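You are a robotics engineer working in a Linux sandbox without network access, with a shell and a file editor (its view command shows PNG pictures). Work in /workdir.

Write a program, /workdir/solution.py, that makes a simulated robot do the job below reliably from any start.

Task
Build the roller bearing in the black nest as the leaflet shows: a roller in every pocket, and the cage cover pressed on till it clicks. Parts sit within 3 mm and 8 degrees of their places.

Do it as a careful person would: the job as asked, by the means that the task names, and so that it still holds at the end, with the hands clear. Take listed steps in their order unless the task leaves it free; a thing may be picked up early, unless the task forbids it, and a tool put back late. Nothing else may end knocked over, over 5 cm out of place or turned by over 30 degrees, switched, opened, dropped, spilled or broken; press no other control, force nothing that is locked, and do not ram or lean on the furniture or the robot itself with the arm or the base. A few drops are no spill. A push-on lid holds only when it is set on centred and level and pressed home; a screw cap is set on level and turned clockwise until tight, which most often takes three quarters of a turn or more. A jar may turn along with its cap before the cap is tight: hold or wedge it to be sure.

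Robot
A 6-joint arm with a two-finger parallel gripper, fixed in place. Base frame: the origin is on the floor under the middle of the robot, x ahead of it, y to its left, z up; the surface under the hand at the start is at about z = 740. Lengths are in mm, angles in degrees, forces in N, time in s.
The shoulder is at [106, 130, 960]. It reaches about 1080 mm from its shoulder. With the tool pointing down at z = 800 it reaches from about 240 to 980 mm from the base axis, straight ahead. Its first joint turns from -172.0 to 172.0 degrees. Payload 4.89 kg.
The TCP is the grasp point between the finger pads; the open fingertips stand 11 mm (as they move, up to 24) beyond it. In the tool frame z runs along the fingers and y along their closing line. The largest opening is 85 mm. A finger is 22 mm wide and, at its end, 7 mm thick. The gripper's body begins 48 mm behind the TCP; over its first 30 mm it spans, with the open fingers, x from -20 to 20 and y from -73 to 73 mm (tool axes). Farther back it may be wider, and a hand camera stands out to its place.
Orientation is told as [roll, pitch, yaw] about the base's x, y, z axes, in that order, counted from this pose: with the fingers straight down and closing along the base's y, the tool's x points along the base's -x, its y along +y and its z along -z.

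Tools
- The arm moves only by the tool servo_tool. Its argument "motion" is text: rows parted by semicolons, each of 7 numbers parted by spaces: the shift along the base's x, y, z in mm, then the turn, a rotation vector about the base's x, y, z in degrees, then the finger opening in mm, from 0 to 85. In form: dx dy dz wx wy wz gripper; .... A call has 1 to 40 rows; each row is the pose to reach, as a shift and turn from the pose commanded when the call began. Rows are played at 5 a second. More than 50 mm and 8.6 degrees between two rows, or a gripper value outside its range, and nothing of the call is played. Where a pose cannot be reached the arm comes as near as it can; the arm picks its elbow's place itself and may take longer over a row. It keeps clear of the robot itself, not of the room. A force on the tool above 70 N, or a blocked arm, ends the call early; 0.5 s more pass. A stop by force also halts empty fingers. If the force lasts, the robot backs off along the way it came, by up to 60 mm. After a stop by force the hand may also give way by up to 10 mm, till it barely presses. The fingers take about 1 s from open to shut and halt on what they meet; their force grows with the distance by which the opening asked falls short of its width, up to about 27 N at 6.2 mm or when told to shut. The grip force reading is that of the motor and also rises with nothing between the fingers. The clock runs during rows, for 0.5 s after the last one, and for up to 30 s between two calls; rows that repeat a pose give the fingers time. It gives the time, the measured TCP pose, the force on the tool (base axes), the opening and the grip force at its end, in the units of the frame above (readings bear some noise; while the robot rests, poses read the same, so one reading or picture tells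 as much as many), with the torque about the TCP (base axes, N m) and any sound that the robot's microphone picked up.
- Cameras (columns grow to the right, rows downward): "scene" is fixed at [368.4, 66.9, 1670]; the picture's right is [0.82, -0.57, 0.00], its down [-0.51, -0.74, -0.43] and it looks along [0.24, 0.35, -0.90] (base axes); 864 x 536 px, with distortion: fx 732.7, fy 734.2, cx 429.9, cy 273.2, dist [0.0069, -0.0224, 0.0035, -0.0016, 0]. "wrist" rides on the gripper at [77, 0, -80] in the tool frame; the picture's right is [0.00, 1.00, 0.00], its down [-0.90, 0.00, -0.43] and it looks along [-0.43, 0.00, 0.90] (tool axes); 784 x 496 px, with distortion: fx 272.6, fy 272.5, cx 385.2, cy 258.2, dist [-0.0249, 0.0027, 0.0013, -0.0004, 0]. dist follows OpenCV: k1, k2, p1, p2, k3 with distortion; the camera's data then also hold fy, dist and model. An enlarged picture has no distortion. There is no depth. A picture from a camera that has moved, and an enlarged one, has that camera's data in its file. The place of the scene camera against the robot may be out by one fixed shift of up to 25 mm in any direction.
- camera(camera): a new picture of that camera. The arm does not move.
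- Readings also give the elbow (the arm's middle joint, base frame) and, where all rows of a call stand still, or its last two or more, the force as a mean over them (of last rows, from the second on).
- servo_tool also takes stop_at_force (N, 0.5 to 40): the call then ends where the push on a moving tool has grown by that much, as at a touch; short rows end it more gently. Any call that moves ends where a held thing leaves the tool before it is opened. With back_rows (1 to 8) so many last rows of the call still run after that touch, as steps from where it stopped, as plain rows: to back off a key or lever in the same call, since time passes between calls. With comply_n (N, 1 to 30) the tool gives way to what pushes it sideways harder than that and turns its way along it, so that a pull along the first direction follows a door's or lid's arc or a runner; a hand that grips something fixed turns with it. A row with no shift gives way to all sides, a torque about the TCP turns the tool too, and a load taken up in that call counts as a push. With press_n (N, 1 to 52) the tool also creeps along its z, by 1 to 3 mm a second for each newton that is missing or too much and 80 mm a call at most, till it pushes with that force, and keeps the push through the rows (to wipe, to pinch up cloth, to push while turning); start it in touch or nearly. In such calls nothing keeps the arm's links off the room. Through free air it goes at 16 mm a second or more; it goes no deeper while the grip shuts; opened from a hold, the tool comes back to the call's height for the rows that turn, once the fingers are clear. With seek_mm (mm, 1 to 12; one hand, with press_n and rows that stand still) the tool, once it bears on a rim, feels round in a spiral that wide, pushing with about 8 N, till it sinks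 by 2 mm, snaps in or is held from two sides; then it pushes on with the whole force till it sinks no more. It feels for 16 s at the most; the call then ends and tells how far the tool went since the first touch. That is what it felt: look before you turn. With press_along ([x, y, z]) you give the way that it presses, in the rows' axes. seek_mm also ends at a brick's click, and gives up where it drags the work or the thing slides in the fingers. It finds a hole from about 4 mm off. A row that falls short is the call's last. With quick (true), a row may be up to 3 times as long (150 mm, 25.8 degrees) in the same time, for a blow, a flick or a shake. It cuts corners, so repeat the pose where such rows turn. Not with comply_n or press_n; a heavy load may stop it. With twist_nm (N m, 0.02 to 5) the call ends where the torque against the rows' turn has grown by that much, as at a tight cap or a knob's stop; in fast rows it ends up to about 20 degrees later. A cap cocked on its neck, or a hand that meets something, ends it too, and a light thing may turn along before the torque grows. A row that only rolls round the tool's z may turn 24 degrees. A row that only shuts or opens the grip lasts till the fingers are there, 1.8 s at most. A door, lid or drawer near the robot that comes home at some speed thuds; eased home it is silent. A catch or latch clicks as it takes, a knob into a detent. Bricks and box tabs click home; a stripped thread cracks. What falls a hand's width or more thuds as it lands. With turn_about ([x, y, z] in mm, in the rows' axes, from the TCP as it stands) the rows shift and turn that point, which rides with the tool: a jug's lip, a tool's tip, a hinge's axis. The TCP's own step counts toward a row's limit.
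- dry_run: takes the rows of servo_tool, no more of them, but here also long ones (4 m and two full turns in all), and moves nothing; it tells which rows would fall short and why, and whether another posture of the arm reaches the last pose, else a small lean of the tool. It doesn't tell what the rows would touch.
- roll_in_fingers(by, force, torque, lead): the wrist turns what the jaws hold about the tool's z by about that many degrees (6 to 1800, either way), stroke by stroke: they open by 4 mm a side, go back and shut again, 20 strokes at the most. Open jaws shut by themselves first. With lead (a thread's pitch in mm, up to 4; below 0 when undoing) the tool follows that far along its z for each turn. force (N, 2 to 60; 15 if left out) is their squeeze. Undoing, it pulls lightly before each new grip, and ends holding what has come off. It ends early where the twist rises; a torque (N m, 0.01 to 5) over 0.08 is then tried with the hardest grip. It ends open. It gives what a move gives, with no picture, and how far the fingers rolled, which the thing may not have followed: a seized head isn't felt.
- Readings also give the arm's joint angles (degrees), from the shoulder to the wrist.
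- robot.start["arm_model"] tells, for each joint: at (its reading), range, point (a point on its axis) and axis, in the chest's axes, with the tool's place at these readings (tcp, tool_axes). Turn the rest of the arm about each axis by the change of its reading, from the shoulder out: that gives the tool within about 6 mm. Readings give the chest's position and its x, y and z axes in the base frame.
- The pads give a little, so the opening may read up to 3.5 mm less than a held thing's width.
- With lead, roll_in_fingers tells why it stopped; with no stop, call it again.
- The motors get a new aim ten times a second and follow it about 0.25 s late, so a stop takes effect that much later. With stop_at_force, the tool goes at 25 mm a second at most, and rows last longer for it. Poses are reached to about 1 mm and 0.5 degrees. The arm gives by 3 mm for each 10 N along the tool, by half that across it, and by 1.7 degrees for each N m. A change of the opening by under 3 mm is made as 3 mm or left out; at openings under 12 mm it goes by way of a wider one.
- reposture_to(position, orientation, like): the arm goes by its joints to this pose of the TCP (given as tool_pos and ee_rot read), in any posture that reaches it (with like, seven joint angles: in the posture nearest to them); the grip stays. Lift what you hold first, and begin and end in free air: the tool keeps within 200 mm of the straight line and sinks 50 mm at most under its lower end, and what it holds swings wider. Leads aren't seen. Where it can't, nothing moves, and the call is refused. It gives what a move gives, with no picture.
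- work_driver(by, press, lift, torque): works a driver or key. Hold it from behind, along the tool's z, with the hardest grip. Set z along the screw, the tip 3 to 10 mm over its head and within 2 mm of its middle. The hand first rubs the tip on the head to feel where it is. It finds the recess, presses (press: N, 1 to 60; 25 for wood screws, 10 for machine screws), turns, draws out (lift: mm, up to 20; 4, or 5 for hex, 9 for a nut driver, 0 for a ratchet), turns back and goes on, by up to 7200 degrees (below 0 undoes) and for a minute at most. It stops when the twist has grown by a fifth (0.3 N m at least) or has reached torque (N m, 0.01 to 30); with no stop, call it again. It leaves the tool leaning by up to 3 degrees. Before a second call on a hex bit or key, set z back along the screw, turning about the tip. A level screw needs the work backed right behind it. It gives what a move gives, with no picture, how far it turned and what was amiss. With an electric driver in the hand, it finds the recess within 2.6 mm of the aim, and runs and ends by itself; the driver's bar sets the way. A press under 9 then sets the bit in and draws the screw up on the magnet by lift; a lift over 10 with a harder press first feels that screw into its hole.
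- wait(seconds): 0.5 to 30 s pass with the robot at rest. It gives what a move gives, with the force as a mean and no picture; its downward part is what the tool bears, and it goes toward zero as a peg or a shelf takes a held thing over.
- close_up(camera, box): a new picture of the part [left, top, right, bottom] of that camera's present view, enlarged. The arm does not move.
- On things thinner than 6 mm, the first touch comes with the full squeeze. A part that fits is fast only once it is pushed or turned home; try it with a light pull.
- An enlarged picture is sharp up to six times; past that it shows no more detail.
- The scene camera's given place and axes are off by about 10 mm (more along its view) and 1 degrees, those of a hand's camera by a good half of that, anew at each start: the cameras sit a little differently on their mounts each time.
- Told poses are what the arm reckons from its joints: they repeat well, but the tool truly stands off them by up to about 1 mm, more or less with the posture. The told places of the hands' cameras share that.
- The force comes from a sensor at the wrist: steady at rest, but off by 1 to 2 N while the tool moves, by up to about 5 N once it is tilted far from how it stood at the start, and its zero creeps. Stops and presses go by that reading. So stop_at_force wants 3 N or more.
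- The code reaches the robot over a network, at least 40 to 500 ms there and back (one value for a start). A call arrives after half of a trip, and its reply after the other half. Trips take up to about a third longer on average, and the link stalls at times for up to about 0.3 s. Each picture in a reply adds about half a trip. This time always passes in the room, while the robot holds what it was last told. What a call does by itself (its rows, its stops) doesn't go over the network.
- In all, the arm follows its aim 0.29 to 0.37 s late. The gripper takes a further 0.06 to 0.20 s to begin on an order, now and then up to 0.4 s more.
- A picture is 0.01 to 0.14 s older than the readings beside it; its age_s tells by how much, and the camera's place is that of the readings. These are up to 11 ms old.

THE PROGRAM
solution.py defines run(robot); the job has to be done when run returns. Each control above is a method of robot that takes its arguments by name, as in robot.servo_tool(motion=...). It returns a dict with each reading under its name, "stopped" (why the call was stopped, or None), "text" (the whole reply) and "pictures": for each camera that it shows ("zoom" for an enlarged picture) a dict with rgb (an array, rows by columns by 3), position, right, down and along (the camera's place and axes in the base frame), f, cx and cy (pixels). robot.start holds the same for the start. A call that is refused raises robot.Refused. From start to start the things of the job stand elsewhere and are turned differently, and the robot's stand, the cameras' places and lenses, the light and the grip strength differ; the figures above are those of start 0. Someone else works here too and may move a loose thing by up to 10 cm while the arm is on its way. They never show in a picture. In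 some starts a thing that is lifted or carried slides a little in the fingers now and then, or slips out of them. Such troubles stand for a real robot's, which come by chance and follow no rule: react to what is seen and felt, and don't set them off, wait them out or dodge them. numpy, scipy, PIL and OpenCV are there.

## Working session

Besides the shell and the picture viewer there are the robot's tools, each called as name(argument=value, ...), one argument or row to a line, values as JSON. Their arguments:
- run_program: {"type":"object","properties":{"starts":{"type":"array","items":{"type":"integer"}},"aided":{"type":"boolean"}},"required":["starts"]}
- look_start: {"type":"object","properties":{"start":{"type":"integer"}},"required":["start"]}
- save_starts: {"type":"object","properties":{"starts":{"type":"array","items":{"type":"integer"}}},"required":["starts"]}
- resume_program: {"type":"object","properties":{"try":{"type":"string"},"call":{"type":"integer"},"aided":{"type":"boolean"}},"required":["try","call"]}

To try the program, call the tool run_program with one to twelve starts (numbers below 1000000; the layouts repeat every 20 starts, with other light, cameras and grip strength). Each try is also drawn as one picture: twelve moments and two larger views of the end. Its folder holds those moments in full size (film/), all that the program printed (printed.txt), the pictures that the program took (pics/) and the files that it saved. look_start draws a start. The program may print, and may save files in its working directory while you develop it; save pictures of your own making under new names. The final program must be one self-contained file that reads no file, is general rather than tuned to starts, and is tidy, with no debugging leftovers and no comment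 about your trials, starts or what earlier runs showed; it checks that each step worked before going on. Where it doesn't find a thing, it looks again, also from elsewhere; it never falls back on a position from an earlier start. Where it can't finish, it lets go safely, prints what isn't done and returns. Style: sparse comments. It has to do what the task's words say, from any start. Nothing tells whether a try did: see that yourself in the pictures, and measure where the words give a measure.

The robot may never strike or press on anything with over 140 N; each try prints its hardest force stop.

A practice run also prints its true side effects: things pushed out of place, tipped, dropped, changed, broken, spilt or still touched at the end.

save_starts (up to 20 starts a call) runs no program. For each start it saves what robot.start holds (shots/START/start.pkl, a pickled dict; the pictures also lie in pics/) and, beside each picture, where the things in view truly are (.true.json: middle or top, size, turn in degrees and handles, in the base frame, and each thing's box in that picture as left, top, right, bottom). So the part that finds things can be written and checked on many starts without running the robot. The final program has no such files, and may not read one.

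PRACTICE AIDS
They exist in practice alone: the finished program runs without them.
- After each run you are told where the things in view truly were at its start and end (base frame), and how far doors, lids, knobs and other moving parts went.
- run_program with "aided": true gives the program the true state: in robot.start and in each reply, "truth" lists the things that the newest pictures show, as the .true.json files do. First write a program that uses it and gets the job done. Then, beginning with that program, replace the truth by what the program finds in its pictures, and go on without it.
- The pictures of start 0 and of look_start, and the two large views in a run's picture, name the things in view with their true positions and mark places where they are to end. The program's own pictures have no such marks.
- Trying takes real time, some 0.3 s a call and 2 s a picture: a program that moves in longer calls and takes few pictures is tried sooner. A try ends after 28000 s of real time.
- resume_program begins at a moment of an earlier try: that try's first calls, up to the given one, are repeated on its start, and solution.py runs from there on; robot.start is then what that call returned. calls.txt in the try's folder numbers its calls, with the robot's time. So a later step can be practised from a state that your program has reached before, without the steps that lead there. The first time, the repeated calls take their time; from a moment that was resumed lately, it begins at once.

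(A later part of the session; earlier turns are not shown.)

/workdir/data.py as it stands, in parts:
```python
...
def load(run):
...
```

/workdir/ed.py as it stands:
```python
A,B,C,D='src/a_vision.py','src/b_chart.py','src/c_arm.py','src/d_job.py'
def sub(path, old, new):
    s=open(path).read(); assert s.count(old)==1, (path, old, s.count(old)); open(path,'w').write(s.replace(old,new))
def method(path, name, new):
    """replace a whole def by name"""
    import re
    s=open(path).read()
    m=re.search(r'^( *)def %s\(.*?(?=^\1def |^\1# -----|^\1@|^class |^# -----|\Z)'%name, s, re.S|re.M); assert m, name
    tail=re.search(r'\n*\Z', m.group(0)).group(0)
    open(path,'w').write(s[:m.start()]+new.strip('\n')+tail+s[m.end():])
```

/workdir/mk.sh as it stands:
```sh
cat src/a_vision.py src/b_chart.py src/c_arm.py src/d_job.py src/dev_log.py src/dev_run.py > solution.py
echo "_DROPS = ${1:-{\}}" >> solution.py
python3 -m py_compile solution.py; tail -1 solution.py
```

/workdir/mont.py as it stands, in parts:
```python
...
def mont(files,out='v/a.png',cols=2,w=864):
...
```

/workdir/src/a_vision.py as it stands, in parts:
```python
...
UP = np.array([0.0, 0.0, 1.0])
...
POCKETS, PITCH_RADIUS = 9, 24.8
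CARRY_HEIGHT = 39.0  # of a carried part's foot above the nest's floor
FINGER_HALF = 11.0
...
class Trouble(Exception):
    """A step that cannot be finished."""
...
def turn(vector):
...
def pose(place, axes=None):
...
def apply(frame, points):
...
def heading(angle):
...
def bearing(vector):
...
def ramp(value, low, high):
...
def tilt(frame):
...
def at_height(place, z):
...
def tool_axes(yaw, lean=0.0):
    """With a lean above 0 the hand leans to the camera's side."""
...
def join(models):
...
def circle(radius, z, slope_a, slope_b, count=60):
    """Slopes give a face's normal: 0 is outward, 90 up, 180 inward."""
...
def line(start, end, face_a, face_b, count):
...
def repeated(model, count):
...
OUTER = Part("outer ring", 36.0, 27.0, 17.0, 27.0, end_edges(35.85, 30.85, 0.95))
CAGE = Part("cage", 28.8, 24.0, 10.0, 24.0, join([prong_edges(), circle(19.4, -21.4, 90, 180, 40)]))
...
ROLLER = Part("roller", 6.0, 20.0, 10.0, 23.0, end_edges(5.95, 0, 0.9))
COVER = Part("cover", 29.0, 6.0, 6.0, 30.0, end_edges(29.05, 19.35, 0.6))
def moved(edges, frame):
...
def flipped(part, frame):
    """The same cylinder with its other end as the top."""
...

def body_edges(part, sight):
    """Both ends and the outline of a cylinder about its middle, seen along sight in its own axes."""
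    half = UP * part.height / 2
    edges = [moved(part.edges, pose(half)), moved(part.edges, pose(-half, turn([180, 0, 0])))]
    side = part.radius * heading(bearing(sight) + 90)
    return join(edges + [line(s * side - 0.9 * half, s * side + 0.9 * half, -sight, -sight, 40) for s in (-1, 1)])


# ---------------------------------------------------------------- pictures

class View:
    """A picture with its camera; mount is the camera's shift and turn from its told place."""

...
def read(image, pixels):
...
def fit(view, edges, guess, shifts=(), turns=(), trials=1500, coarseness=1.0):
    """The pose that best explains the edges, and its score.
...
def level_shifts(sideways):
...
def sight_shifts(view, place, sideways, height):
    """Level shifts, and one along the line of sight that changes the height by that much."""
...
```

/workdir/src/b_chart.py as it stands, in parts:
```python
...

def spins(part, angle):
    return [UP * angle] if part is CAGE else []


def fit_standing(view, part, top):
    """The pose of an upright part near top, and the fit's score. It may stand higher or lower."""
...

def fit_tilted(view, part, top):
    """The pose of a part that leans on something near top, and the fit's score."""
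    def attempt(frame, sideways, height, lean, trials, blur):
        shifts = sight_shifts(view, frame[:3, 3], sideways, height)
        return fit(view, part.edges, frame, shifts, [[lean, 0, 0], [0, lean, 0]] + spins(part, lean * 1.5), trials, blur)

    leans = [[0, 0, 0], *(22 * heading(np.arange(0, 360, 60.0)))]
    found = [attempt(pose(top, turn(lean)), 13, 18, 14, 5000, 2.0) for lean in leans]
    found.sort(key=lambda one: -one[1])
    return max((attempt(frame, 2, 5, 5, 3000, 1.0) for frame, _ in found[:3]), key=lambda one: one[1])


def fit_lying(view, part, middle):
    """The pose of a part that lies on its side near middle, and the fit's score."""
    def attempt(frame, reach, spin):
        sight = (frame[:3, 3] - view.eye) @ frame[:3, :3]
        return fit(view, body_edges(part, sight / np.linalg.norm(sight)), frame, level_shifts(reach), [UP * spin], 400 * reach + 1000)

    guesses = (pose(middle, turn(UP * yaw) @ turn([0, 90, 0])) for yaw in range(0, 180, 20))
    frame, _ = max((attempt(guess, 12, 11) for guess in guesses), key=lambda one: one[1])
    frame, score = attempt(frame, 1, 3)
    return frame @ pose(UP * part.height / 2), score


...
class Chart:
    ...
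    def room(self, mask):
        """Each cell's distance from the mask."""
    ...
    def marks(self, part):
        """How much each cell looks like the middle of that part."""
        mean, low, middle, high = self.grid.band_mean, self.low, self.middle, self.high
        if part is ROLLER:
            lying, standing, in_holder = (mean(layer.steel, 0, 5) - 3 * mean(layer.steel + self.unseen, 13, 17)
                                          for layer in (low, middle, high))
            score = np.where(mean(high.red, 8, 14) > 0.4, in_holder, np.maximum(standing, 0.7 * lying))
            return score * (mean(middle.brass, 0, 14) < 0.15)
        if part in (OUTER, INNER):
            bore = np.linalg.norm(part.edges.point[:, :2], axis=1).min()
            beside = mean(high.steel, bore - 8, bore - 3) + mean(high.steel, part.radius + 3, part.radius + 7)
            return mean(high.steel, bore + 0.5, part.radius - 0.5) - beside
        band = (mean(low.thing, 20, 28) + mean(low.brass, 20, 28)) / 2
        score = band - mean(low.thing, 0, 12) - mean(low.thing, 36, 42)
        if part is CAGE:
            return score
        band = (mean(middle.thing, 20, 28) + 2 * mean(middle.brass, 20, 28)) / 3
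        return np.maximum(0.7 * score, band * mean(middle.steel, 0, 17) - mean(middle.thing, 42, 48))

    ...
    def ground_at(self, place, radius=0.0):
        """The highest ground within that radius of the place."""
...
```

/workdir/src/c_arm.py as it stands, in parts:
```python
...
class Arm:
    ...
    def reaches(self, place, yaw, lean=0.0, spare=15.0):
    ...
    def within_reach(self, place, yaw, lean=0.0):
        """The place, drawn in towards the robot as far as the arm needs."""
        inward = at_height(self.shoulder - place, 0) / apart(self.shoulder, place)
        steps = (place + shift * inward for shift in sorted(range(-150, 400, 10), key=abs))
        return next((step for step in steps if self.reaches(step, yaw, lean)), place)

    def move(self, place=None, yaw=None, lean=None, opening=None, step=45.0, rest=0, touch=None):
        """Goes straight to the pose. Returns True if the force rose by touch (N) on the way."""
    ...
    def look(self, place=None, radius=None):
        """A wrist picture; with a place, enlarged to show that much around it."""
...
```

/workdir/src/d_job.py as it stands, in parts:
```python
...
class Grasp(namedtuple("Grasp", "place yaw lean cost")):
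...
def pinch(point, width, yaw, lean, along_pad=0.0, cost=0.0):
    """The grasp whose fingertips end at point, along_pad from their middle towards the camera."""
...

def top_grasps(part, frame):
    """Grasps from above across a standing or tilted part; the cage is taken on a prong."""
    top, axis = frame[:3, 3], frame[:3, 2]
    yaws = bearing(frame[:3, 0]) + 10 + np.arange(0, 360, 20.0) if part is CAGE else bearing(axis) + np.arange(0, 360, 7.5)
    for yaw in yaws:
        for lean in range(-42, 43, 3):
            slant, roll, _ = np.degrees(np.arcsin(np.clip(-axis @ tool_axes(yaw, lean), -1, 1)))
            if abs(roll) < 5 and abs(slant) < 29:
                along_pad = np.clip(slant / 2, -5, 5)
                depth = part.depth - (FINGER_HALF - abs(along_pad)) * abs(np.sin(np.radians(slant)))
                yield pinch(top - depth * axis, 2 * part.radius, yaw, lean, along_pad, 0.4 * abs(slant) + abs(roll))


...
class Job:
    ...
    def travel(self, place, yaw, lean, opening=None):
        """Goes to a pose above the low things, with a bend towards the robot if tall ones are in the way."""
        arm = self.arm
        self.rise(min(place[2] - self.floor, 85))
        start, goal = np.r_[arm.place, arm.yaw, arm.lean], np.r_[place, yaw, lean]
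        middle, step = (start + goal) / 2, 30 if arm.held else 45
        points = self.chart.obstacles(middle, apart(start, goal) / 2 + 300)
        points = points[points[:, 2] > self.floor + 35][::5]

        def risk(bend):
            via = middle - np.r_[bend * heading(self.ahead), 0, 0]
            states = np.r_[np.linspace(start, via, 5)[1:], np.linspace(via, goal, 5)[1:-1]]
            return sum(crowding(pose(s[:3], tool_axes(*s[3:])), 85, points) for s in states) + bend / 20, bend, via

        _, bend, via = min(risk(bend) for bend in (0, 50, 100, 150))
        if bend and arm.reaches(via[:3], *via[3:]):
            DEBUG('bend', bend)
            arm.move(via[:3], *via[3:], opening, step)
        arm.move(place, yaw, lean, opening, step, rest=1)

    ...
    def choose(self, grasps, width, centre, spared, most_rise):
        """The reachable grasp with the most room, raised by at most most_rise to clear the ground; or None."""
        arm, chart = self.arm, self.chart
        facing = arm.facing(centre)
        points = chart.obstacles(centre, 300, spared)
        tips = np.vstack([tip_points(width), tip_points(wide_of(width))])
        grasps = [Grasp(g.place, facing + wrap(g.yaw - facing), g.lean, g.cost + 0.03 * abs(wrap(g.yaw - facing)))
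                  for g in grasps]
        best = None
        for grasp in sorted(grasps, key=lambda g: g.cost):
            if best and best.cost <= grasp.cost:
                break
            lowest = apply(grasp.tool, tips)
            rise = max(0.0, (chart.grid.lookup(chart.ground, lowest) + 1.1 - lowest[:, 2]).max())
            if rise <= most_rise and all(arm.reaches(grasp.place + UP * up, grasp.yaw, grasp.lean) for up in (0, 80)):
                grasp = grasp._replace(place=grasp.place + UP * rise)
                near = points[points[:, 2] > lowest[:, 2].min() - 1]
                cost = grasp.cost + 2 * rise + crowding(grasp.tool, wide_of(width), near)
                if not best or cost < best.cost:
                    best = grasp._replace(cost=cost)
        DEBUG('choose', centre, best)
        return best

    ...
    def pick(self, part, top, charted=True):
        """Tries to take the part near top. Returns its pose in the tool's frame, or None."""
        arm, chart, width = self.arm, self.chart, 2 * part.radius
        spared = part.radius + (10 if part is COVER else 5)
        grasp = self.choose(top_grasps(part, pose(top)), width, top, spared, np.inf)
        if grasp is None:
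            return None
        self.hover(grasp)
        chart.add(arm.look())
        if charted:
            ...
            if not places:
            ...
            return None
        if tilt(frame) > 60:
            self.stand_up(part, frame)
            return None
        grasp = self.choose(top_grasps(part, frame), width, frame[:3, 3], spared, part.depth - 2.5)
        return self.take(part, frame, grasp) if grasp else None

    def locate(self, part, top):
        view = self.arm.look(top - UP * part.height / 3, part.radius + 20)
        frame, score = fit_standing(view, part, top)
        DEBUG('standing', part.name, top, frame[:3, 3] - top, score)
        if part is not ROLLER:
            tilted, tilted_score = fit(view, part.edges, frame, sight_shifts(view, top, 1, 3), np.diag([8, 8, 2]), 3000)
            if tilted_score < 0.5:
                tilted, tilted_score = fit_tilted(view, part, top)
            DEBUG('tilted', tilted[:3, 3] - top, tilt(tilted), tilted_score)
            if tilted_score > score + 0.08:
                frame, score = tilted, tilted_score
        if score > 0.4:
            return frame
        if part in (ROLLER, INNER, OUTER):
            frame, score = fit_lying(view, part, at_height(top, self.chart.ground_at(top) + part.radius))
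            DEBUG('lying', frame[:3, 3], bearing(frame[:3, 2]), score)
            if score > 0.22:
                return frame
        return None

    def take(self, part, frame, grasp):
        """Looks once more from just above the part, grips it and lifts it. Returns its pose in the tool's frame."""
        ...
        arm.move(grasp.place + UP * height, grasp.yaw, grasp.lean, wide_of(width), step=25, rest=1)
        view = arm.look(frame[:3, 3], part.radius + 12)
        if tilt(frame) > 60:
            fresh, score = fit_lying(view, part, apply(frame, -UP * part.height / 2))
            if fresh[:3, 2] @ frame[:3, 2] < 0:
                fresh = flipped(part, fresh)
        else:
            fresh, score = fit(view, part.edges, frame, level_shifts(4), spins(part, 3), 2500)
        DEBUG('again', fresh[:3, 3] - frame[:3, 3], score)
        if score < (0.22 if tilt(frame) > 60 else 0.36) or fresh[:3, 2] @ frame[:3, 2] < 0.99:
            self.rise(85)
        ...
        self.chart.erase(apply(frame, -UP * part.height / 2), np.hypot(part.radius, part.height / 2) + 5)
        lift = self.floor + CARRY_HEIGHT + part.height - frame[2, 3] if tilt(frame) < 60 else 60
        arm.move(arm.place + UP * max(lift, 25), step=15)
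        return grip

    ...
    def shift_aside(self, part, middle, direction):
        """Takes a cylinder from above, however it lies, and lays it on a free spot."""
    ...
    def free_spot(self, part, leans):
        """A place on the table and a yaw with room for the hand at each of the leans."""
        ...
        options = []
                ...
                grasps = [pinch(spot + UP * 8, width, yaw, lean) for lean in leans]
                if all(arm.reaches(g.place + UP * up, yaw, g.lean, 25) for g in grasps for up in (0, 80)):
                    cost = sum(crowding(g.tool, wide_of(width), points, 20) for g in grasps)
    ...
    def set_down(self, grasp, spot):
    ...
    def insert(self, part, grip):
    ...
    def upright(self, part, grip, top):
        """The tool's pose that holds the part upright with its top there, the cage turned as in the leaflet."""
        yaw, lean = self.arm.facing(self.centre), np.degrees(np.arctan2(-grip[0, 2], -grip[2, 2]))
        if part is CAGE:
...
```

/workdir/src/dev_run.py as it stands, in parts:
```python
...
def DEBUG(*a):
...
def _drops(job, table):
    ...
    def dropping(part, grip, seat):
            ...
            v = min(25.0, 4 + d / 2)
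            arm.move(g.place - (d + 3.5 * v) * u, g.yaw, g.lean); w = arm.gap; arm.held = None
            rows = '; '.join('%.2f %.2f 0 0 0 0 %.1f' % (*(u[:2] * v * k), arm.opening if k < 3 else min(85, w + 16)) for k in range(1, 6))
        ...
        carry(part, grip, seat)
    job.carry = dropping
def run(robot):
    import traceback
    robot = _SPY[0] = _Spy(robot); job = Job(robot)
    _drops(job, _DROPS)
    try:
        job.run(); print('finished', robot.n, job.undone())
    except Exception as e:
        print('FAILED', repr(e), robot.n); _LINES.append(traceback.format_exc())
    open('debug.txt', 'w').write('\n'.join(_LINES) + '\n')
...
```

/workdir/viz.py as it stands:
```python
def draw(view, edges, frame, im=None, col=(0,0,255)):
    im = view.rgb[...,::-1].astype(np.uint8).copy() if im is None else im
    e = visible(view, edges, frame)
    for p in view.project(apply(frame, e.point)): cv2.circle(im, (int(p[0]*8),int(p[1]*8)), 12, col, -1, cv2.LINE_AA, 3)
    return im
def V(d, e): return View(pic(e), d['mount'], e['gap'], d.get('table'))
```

View /workdir/v/a.png

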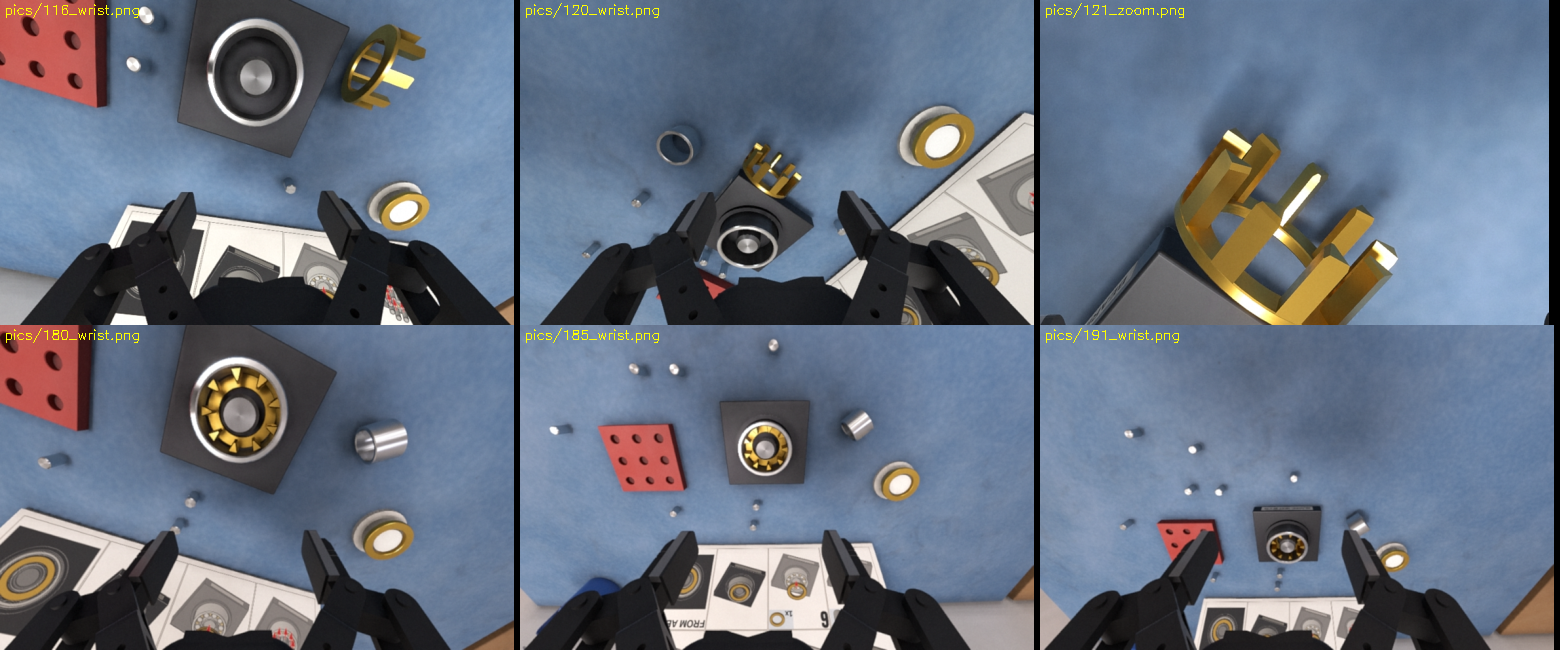

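```bash
cd /workdir; python3 - <<'E'
from ed import *
method(A,'body_edges','''
def body_edges(part, sight):
    """The edges of a part about its middle as they show from the side; sight is in its own axes."""
    half = UP * part.height / 2
    edges = [moved(part.edges, pose(half))]
    if part is CAGE:
        prong = [line((28.8, 3 * s, -9), (28.8, 3 * s, 11), (1, 0, 0), heading(110.0 * s), 8) for s in (-1, 1)]
        return join(edges + [repeated(join(prong), POCKETS), circle(29, -9.4, 90, 0), circle(29, -12, 0, -90)])
    side = part.radius * heading(bearing(sight) + 90)
    edges.append(moved(part.edges, pose(-half, turn([180, 0, 0]))))
    return join(edges + [line(s * side - 0.9 * half, s * side + 0.9 * half, -sight, -sight, 40) for s in (-1, 1)])
''')
method(B,'fit_tilted','''
def fit_tilted(view, part, top):
    """The pose of a part that leans on something near top, and the fit's score."""
    def attempt(frame, sideways, height, lean, trials, coarseness):
        shifts = sight_shifts(view, frame[:3, 3], sideways, height)
        turns = [*(lean * frame[:3, :2].T), *(frame[:3, :3] @ spin for spin in spins(part, 1.5 * lean))]
        return fit(view, part.edges, frame, shifts, turns, trials, coarseness)

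    leans = [[0, 0, 0], *(22 * heading(np.arange(0, 360, 60.0))), *(45 * heading(np.arange(0, 360, 36.0)))]
    guesses = (pose(top - UP * part.height / 2, turn(lean)) @ pose(UP * part.height / 2) for lean in leans)
    found = sorted((attempt(guess, 13, 20, 14, 4000, 2.0) for guess in guesses), key=lambda one: -one[1])
    return best_of(attempt(frame, 2, 9, 5, 4000, 1.0) for frame, _ in found[:3])
''')
method(B,'fit_lying','''
def fit_on_side(view, part, frame, reach, yaw, trials):
    """Refines the pose of a lying part. A roller is taken to lie level at the given height."""
    middle = frame @ pose(-UP * part.height / 2)
    sight = (middle[:3, 3] - view.eye) @ middle[:3, :3]
    shifts, turns = level_shifts(reach), [UP * yaw]
    if part is not ROLLER:
        shifts = sight_shifts(view, middle[:3, 3], reach, 6)
        turns += [yaw * heading(bearing(frame[:3, 2]) + 90)] + [frame[:3, :3] @ spin for spin in spins(part, yaw)]
    middle, score = fit(view, body_edges(part, sight / np.linalg.norm(sight)), middle, shifts, turns, trials, 1 + (reach > 12))
    return middle @ pose(UP * part.height / 2), score


def fit_lying(view, part, middle):
    """The pose of a part that lies on its side near middle, and the fit's score."""
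    on_side = turn([0, 90, 0]) @ turn(UP * 180 / POCKETS)
    guesses = (pose(middle, turn(UP * yaw) @ on_side) @ pose(UP * part.height / 2)
               for yaw in range(0, 360 if part is CAGE else 180, 20))
    reach = 12 if part is ROLLER else 18
    found = sorted((fit_on_side(view, part, guess, reach, 11, 5000) for guess in guesses), key=lambda one: -one[1])
    return best_of(fit_on_side(view, part, frame, 2, 8, 3000) for frame, _ in found[:3])
''')
sub(B,'''def spins(''','''def best_of(fits):
    return max(fits, key=lambda one: one[1])


def spins(''')
sub(B,'''            return mean(high.steel, bore + 0.5, part.radius - 0.5) - beside
''','''            lying = mean(middle.steel, 0, 15) - mean(middle.steel, part.radius + 14, part.radius + 20)
            standing = mean(high.steel, bore + 0.5, part.radius - 0.5) - beside
            return np.maximum(standing, 0.6 * lying * (mean(middle.brass, 0, 30) < 0.1))
''')
sub(B,'''        if part is CAGE:
            return score
''','''        if part is CAGE:
            return np.maximum(score, 0.9 * mean(middle.brass, 0, 25) - mean(middle.steel, 0, 25))
''')
method(D,'top_grasps','''
def end_grasps(part, frame):
    """Grasps across a part near its top, slanted to its axis as need be. An upright cage is taken on a prong."""
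    top, axis = frame[:3, 3], frame[:3, 2]
    on_prong = part is CAGE and tilt(frame) < 10
    yaws = bearing(frame[:3, 0]) + 10 + np.arange(0, 360, 20.0) if on_prong else bearing(axis) + np.arange(0, 360, 7.5)
    for yaw in yaws:
        for lean in range(-54, 43, 3):
            across, along, down = -axis @ tool_axes(yaw, lean)
            slant, roll = np.degrees([np.arctan2(across, down), np.arcsin(np.clip(along, -1, 1))])
            if abs(roll) < 5 and abs(slant) < 43:
                along_pad = np.clip(slant / 2, -5, 5) + np.sign(slant) * 3 * (part is COVER) * ramp(abs(slant), 10, 25)
                depth = part.depth - (FINGER_HALF - abs(along_pad)) * abs(np.sin(np.radians(min(abs(slant), 25))))
                yield pinch(top - depth * axis, 2 * part.radius, yaw, lean, along_pad, 0.4 * abs(slant) + abs(roll))


def upright_lean(grip):
    """The lean of the hand at which a part with that pose in the tool's frame is upright."""
    return float(np.degrees(np.arctan2(-grip[0, 2], -grip[2, 2])))
''')
s=open(D).read(); import re
s=re.sub(r'def end_grasp\(part.*?\n\n\n','',s,flags=re.S); s=s.replace('top_grasps','end_grasps'); open(D,'w').write(s)
sub(D,'''        yaw, lean = self.arm.facing(self.centre), np.degrees(np.arctan2(-grip[0, 2], -grip[2, 2]))''','''        yaw, lean = self.arm.facing(self.centre), upright_lean(grip)''')
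sub(D,'''        if tilt(frame) > 60:
            self.stand_up(part, frame)
            return None
        grasp = self.choose(end_grasps(part, frame), width, frame[:3, 3], spared, part.depth - 2.5)
        return self.take(part, frame, grasp) if grasp else None
''','''        if tilt(frame) > 60:
            frame, grasp = self.plan_lying(part, frame)
        else:
            grasp = self.choose(end_grasps(part, frame), width, frame[:3, 3], spared, part.depth - 2.5)
        if grasp is None:
            if tilt(frame) > 30:
                self.shift_aside(part, apply(frame, -UP * part.height / 2), bearing(frame[:3, 2]))
            return None
        grip = self.take(part, frame, grasp)
        if grip is not None and abs(upright_lean(grip)) > 30:
            self.stand_up(part, grip)
            return None
        return grip
''')
method(D,'locate','''
    def locate(self, part, top):
        """The part's pose from an enlarged picture, however it stands or lies; or None."""
        view = self.arm.look(top - UP * part.height / 3, part.radius + 20)
        frame, score = fit_standing(view, part, top)
        DEBUG('standing', part.name, top, frame[:3, 3] - top, score)
        if part is not ROLLER and score < 0.56:
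            tilted, tilted_score = fit_tilted(view, part, top)
            DEBUG('tilted', tilted[:3, 3] - top, tilt(tilted), tilted_score)
            if tilted_score > score + 0.04:
                frame, score = tilted, tilted_score
        if score > 0.4:
            return frame
        if part is COVER:
            return None
        frame, score = fit_lying(view, part, at_height(top, self.chart.ground_at(top) + part.radius))
        DEBUG('lying', frame[:3, 3], tilt(frame), bearing(frame[:3, 2]), score)
        return frame if score > 0.22 else None
''')
sub(D,'''            fresh, score = fit_lying(view, part, apply(frame, -UP * part.height / 2))
            if fresh[:3, 2] @ frame[:3, 2] < 0:
                fresh = flipped(part, fresh)
        else:
            fresh, score = fit(view, part.edges, frame, level_shifts(4), spins(part, 3), 2500)
''','''            fresh, score = fit_on_side(view, part, frame, 6, 6, 4000)
        else:
            shifts = sight_shifts(view, frame[:3, 3], 4, 8) if tilt(frame) > 2 else level_shifts(4)
            fresh, score = fit(view, part.edges, frame, shifts, spins(part, 3), 3000)
''')
sub(D,''' else 0.36) or fresh[:3, 2] @ frame[:3, 2] < 0.99:''',''' else 0.36):''')
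sub(D,'''        view = arm.look(frame[:3, 3], part.radius + 12)''','''        view = arm.look(frame[:3, 3], part.radius + 14)''')
sub(D,'''        lift = self.floor + CARRY_HEIGHT + part.height - frame[2, 3] if tilt(frame) < 60 else 60
        arm.move(arm.place + UP * max(lift, 25), step=15)''','''        lowest = min(apply(frame, [-UP * part.height, 0 * UP])[:, 2]) - part.radius * np.sin(np.radians(tilt(frame)))
        arm.move(arm.place + UP * max(self.floor + CARRY_HEIGHT - lowest, 25), step=15)''')
method(D,'stand_up','''
    def plan_lying(self, part, frame):
        """The end by which a lying part is best taken, and the grasp; None for that if there is no room."""
        middle, spared = apply(frame, -UP * part.height / 2), part.radius + 0.8 * part.height
        options = [(frame, None, 28.0)]
        for end in (frame,) if part is CAGE else (frame, flipped(part, frame)):
            grasp = self.choose(end_grasps(part, end), 2 * part.radius, middle, spared, 1.5)
            if grasp:
                options.append((end, grasp, grasp.cost))
        return min(options, key=lambda option: option[2])[:2]

    def stand_up(self, part, grip):
        """Stands a part that is held at a steep slant on a free spot, to be taken again from above."""
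        lean = upright_lean(grip)
        spot, yaw = self.free_spot(part, [lean])
        place = spot + UP * 0.3 - tool_axes(yaw, lean) @ apply(grip, -UP * part.height)
        self.set_down(Grasp(place, yaw, lean, 0), spot)
''')
sub(D,'''            if rise <= most_rise and all(arm.reaches(grasp.place + UP * up, grasp.yaw, grasp.lean) for up in (0, 80)):
''','''            spare = min(arm.spare(grasp.place + UP * up, grasp.yaw, grasp.lean) for up in (0, 80))
            if rise <= most_rise and spare > 3:
''')
sub(D,'''cost = grasp.cost + 2 * rise + crowding''','''cost = grasp.cost + 2 * rise + max(0, 15 - spare) + crowding''')
sub(D,'''arm.reaches(g.place + UP * up, yaw, g.lean, 25)''','''arm.spare(g.place + UP * up, yaw, g.lean) > 25''')
sub(D,'''arm.reaches(via[:3], *via[3:])''','''arm.spare(via[:3], *via[3:]) > 15''')
s=open(C).read()
s=re.sub(r'    def wrist\(self.*?(?=    def within_reach)','''    def spare(self, place, yaw, lean=0.0):
        """How much farther the arm could stretch or fold at that pose; below 0 it is out of reach."""
        along = tool_axes(yaw, lean)[:, 2]
        wrist = place - self.hand_length * along
        facing = self.facing(wrist)
        across = heading(facing + 90)
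        link = np.cross(along, across)
        stretch = np.linalg.norm(wrist - self.wrist_link * link / np.linalg.norm(link) - self.offset * across - self.shoulder)
        return min(self.span - stretch, stretch - 170) if abs(yaw - self.facing(place)) <= 150 else -1.0

''',s,flags=re.S).replace("self.reaches(step, yaw, lean))","self.spare(step, yaw, lean) > 15)")
open(C,'w').write(s)
E
grep -n "reaches" src/[a-d]*.py; sh mk.sh
cat > t17.py <<'E'
exec(open('src/a_vision.py').read()); exec(open('src/b_chart.py').read()); exec(open('viz.py').read())
from data import *
from mont import mont
import time
ims=[]
for r,n,part,top in (('012_start8',40,CAGE,(647.9,459.6,764)),('012_start8',48,CAGE,(648.4,459.5,764)),('012_start2',22,OUTER,(640.4,367.6,810)),('012_start8',22,OUTER,(688.7,363.1,810)),('012_start9',22,OUTER,(634,364,810)),('012_start9',36,CAGE,(678.6,388.7,811)),('012_start5',39,CAGE,(742.8,461.3,784)),('012_start5',22,OUTER,(664.3,489.3,787))):
    d=load('runs/'+r); e=d['log'][n-1]; v=V(d,e); top=np.array(top,float); t=time.time()
    f,s=fit_tilted(v,part,top); t1=time.time()
    g,s2=fit_lying(v,part,at_height(top,740+part.radius))
    tr=[(x['centre'],x['tilt']) for x in e['truth'] or [] if part.name in x['name'] and 'cover' not in x['name']]
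    print(r,n,'tilted %.2f %.0f'%(s,tilt(f)),np.round(apply(f,-UP*part.height/2)),'lying %.2f %.0f'%(s2,tilt(g)),np.round(apply(g,-UP*part.height/2)),tr,'%.1f %.1f'%(t1-t,time.time()-t1))
    if s>0.4: ims.append(draw(v,part.edges,f))
    else:
        mid=g@pose(-UP*part.height/2); sight=(mid[:3,3]-v.eye)@mid[:3,:3]
        ims.append(draw(v,body_edges(part,sight/np.linalg.norm(sight)),mid))
mont(ims,'v/a.png',4,400)
E
python3 t17.py
```

```text
_DROPS = {}
012_start8 40 tilted 0.30 68 [670. 436. 721.] lying 0.32 90 [650. 451. 766.] [([650.0, 452.0, 769.0], 90)] 5.1 10.7
012_start8 48 tilted 0.26 68 [667. 438. 728.] lying 0.32 90 [650. 452. 769.] [([650.0, 452.0, 769.0], 90)] 5.1 10.3
012_start2 22 tilted 0.72 7 [641. 370. 778.] lying 0.30 110 [646. 369. 776.] [([641.0, 370.0, 778.0], 7)] 6.2 6.6
012_start8 22 tilted 0.73 6 [688. 365. 777.] lying 0.30 113 [689. 362. 778.] [([688.0, 365.0, 777.0], 6)] 5.9 6.3
012_start9 22 tilted 0.73 7 [633. 366. 778.] lying 0.31 112 [640. 366. 775.] [([633.0, 366.0, 777.0], 7)] 5.4 6.2
012_start9 36 tilted 0.43 46 [674. 384. 790.] lying 0.23 92 [680. 389. 762.] [([674.0, 385.0, 789.0], 46)] 4.8 9.8
012_start5 39 tilted 0.52 33 [745. 464. 765.] lying 0.22 95 [747. 465. 755.] [([746.0, 463.0, 766.0], 34)] 4.8 10.1
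012_start5 22 tilted 0.61 26 [666. 486. 768.] lying 0.31 109 [671. 495. 775.] [([666.0, 485.0, 768.0], 26)] 5.6 6.1
```

View /workdir/v/a.png

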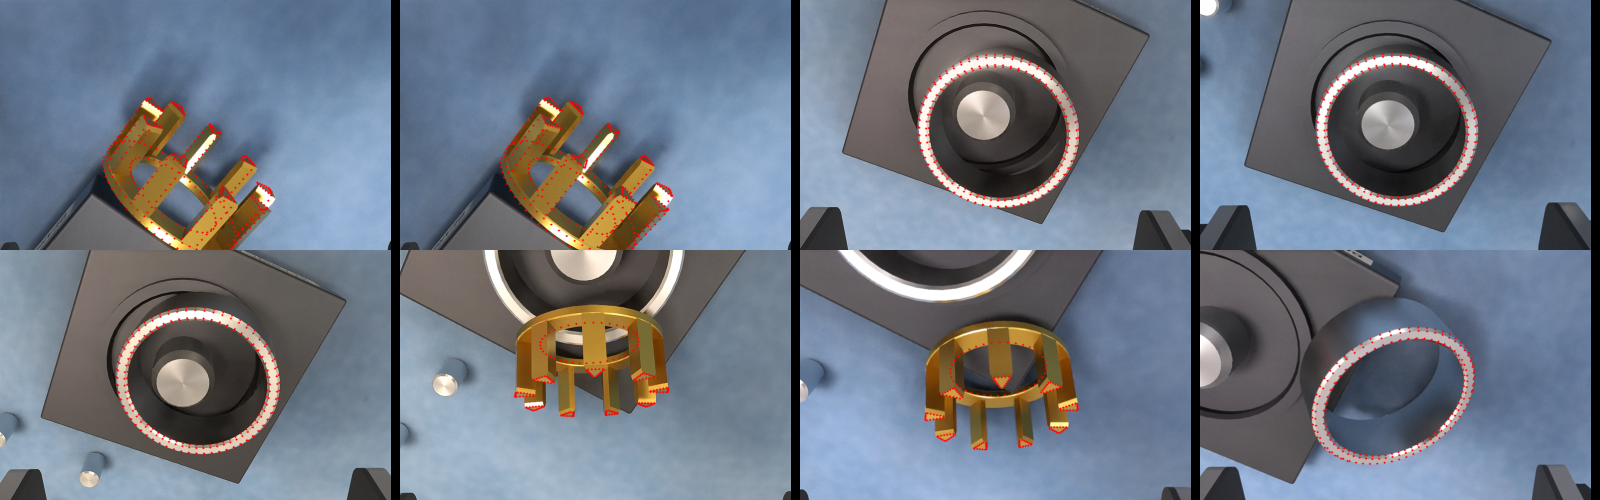

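```bash
cd /workdir; python3 - <<'E'
from ed import *
sub(D,'''        if score > 0.4:
            return frame
        if part is COVER:
            return None
''','''        if score > 0.38 and tilt(frame) < 55:
            return frame
        if part is COVER:
            return None
''')
R='src/dev_run.py'
sub(R,'''            arm.move(g.place - (d + 3.5 * v) * u, g.yaw, g.lean)''','''            arm.move(g.place - (d + 3.5 * v) * u, g.yaw, g.lean + (spec[3] if len(spec) > 3 else 0))''')
sub(R,'''    job.carry = dropping
''','''    job.carry = dropping
    install = job.install
    def stopping(part):
        if part.name == table.get('stop'): raise Trouble('STOP')
        install(part)
    job.install = stopping
''')
sub(R,'''_LINES.append(traceback.format_exc())''','''_LINES.append(traceback.format_exc() if not isinstance(e, Trouble) else repr(e))''')
E
cat > brief2.sh <<'E'
for r in "$@"; do echo "== $r"; grep -v -E "nest check.* 0\.[4-7].$|pockets" $r/debug.txt | sed -E 's/ t=[0-9]+//; s/stopped in row/row/; s/: the force on the tool changed by as much//' | cut -c1-130 | awk '!/choose/ || $NF+0>9 || /None/' | grep -v -E "again.* 0\.[5-8].$|insert.*False|state.*False|induced|mount|nest \[|gap (72|71|57|36|12|11)|standing.* 0.0\] 0\.[6-8]|seated.* 0\.[1-3].$|in hand .*\] 0\.[5-7]. \[" ; done
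E
sh mk.sh "{'outer ring': (1, 1, (40, 90), -50), 'cage': (1, 1, (40, 90), -50), 'inner ring': (1, 1, (40, 90), -50), 'stop': 'roller'}"
```

```text
_DROPS = {'outer ring': (1, 1, (40, 90), -50), 'cage': (1, 1, (40, 90), -50), 'inner ring': (1, 1, (40, 90), -50), 'stop': 'roller'}
```

run_program(
  starts=[2,5,8,13],
  aided=true,
)

```text
start 2: the program ran to its end; ended at 666 s after 270 calls; force stops 7, the hardest at 76 N; side effects: none; picture: runs/013_start2/film.png
truly, at the start (base frame, mm): outer ring middle [705.0, 501.0, 753.0], turned -167.0 degrees; inner ring middle [483.0, 447.0, 753.0], turned -115.0 degrees; brass cage middle [676.0, 718.0, 752.0], turned -6.0 degrees; steel roller middle [756.0, 218.0, 750.0], turned -26.0 degrees; steel roller middle [530.0, 376.0, 750.0], turned -81.0 degrees; steel roller middle [734.0, 39.0, 750.0], turned 86.0 degrees; steel roller middle [737.0, 110.0, 750.0], turned 16.0 degrees; steel roller middle [787.0, 197.0, 750.0], turned -27.0 degrees; steel roller middle [455.0, 195.0, 750.0], turned 107.0 degrees; steel roller middle [807.0, 365.0, 750.0], turned 109.0 degrees; steel roller middle [778.0, 462.0, 750.0], turned 46.0 degrees; steel roller middle [568.0, 247.0, 750.0], turned 36.0 degrees; brass cage cover middle [674.0, 611.0, 760.0], turned -85.0 degrees; roller holder middle [657.0, 170.0, 747.0], turned -90.0 degrees; bearing nest middle [637.0, 360.0, 761.0], turned -90.0 degrees
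truly, at the end (base frame, mm): outer ring middle [637.0, 360.0, 773.0], turned 89.0 degrees; inner ring middle [637.0, 360.0, 773.0], turned -86.0 degrees; brass cage middle [637.0, 360.0, 772.0], turned -130.0 degrees; steel roller middle [727.0, 230.0, 750.0], turned 12.0 degrees; steel roller middle [530.0, 376.0, 750.0], turned -81.0 degrees; steel roller middle [734.0, 39.0, 750.0], turned 86.0 degrees; steel roller middle [737.0, 110.0, 750.0], turned 16.0 degrees; steel roller middle [761.0, 205.0, 750.0], turned 57.0 degrees; steel roller middle [455.0, 195.0, 750.0], turned 107.0 degrees; steel roller middle [742.0, 399.0, 750.0], turned -110.0 degrees; steel roller middle [770.0, 466.0, 750.0], turned 66.0 degrees; steel roller middle [568.0, 247.0, 750.0], turned 36.0 degrees; brass cage cover middle [677.0, 612.0, 760.0], turned -85.0 degrees; bearing nest middle [637.0, 360.0, 761.0], turned -90.0 degrees; leaflet middle [905.0, 395.0, 873.0], turned -76.0 degrees; roller holder middle [657.0, 170.0, 747.0], turned -90.0 degrees
FAILED Trouble('STOP') 270

start 5: the program ran to its end; ended at 154 s after 84 calls; force stops 0; side effects: none; picture: runs/013_start5/film.png
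truly, at the start (base frame, mm): outer ring middle [579.0, 691.0, 753.0], turned -171.0 degrees; inner ring middle [669.0, 760.0, 753.0], turned -92.0 degrees; brass cage middle [818.0, 524.0, 752.0], turned -69.0 degrees; steel roller middle [520.0, 273.0, 750.0], turned 98.0 degrees; steel roller middle [832.0, 384.0, 750.0], turned 52.0 degrees; steel roller middle [590.0, 299.0, 750.0], turned 156.0 degrees; steel roller middle [659.0, 108.0, 750.0], turned -28.0 degrees; steel roller middle [789.0, 391.0, 750.0], turned -67.0 degrees; steel roller middle [588.0, 249.0, 750.0], turned -171.0 degrees; steel roller middle [496.0, 186.0, 750.0], turned -154.0 degrees; steel roller middle [801.0, 246.0, 750.0], turned -124.0 degrees; steel roller middle [568.0, 422.0, 750.0], turned -108.0 degrees; brass cage cover middle [749.0, 627.0, 760.0], turned -62.0 degrees
truly, at the end (base frame, mm): outer ring middle [687.0, 410.0, 773.0], turned 74.0 degrees; inner ring middle [669.0, 760.0, 753.0], turned -92.0 degrees; brass cage middle [784.0, 494.0, 752.0], turned -66.0 degrees; steel roller middle [520.0, 273.0, 750.0], turned 98.0 degrees; steel roller middle [832.0, 384.0, 750.0], turned 52.0 degrees; steel roller middle [590.0, 299.0, 750.0], turned 156.0 degrees; steel roller middle [659.0, 108.0, 750.0], turned -28.0 degrees; steel roller middle [789.0, 391.0, 750.0], turned -67.0 degrees; steel roller middle [588.0, 249.0, 750.0], turned -171.0 degrees; steel roller middle [496.0, 186.0, 750.0], turned -154.0 degrees; steel roller middle [801.0, 246.0, 750.0], turned -124.0 degrees; steel roller middle [568.0, 422.0, 750.0], turned -108.0 degrees; brass cage cover middle [749.0, 627.0, 760.0], turned -62.0 degrees; bearing nest middle [687.0, 410.0, 761.0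], turned -90.0 degrees; ring pedestal middle [749.0, 627.0, 750.0], turned -62.0 degrees; leaflet middle [981.0, 410.0, 873.0], turned -90.0 degrees
FAILED Refused('row 1 steps farther than a row can; nothing moved') 83

start 8: the program ran to its end; ended at 568 s after 242 calls; force stops 4, the hardest at 90 N; side effects: none; picture: runs/013_start8/film.png
truly, at the start (base frame, mm): outer ring middle [686.0, 725.0, 753.0], turned -60.0 degrees; inner ring middle [560.0, 407.0, 753.0], turned 71.0 degrees; brass cage middle [540.0, 496.0, 752.0], turned 62.0 degrees; steel roller middle [529.0, 165.0, 750.0], turned -19.0 degrees; steel roller middle [724.0, 53.0, 750.0], turned 178.0 degrees; steel roller middle [632.0, 4.0, 750.0], turned 129.0 degrees; steel roller middle [782.0, 436.0, 750.0], turned 107.0 degrees; steel roller middle [596.0, 242.0, 750.0], turned -18.0 degrees; steel roller middle [671.0, 265.0, 750.0], turned -169.0 degrees; steel roller middle [709.0, 257.0, 750.0], turned -177.0 degrees; steel roller middle [612.0, 203.0, 750.0], turned 89.0 degrees; steel roller middle [553.0, 307.0, 750.0], turned -88.0 degrees; brass cage cover middle [768.0, 585.0, 760.0], turned -94.0 degrees; bearing nest middle [687.0, 360.0, 761.0], turned -90.0 degrees; ring pedestal middle [768.0, 585.0, 750.0], turned -94.0 degrees
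truly, at the end (base frame, mm): outer ring middle [687.0, 360.0, 773.0], turned 9.0 degrees; inner ring middle [556.0, 360.0, 753.0], turned 72.0 degrees; brass cage middle [687.0, 360.0, 772.0], turned -11.0 degrees; steel roller middle [529.0, 165.0, 750.0], turned -19.0 degrees; steel roller middle [724.0, 53.0, 750.0], turned 178.0 degrees; steel roller middle [632.0, 4.0, 750.0], turned 129.0 degrees; steel roller middle [752.0, 431.0, 746.0], turned 148.0 degrees; steel roller middle [596.0, 242.0, 750.0], turned -18.0 degrees; steel roller middle [671.0, 265.0, 750.0], turned -169.0 degrees; steel roller middle [709.0, 257.0, 750.0], turned -177.0 degrees; steel roller middle [612.0, 203.0, 750.0], turned 89.0 degrees; steel roller middle [553.0, 307.0, 750.0], turned -88.0 degrees; brass cage cover middle [556.0, 413.0, 743.0], turned -161.0 degrees; leaflet middle [885.0, 469.0, 884.0], turned -42.0 degrees; bearing nest middle [687.0, 360.0, 761.0], turned -90.0 degrees; roller holder middle [707.0, 170.0, 747.0], turned -90.0 degrees
FAILED Setback('the arm did not get through (out of reach)') 242

start 13: the program ran to its end; ended at 452 s after 198 calls; force stops 8, the hardest at 109 N; side effects: none; picture: runs/013_start13/film.png
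truly, at the start (base frame, mm): outer ring middle [572.0, 488.0, 753.0], turned -12.0 degrees; inner ring middle [435.0, 528.0, 753.0], turned 31.0 degrees; brass cage middle [697.0, 484.0, 752.0], turned 141.0 degrees; steel roller middle [719.0, 33.0, 750.0], turned -162.0 degrees; steel roller middle [512.0, 218.0, 750.0], turned 84.0 degrees; steel roller middle [563.0, 414.0, 750.0], turned -19.0 degrees; steel roller middle [708.0, 187.0, 750.0], turned 27.0 degrees; steel roller middle [518.0, 122.0, 750.0], turned 34.0 degrees; steel roller middle [754.0, 51.0, 750.0], turned -117.0 degrees; steel roller middle [738.0, 347.0, 750.0], turned 156.0 degrees; steel roller middle [438.0, 28.0, 750.0], turned -29.0 degrees; steel roller middle [617.0, 207.0, 750.0], turned 90.0 degrees; brass cage cover middle [658.0, 603.0, 760.0], turned -110.0 degrees
truly, at the end (base frame, mm): outer ring middle [587.0, 310.0, 773.0], turned -119.0 degrees; inner ring middle [475.0, 386.0, 753.0], turned 5.0 degrees; brass cage middle [587.0, 309.0, 772.0], turned 30.0 degrees; steel roller middle [719.0, 33.0, 750.0], turned -162.0 degrees; steel roller middle [512.0, 218.0, 750.0], turned 84.0 degrees; steel roller middle [558.0, 421.0, 750.0], turned -1.0 degrees; steel roller middle [708.0, 187.0, 750.0], turned 27.0 degrees; steel roller middle [518.0, 122.0, 750.0], turned 34.0 degrees; steel roller middle [754.0, 51.0, 750.0], turned -117.0 degrees; steel roller middle [738.0, 347.0, 750.0], turned 156.0 degrees; steel roller middle [438.0, 28.0, 750.0], turned -29.0 degrees; steel roller middle [617.0, 207.0, 750.0], turned 90.0 degrees; brass cage cover middle [658.0, 603.0, 760.0], turned -110.0 degrees; bearing nest middle [587.0, 310.0, 761.0], turned -90.0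 degrees; roller holder middle [607.0, 120.0, 747.0], turned -90.0 degrees; leaflet middle [904.0, 260.0, 873.0], turned -90.0 degrees
FAILED Trouble('the inner ring would not go in') 198
```

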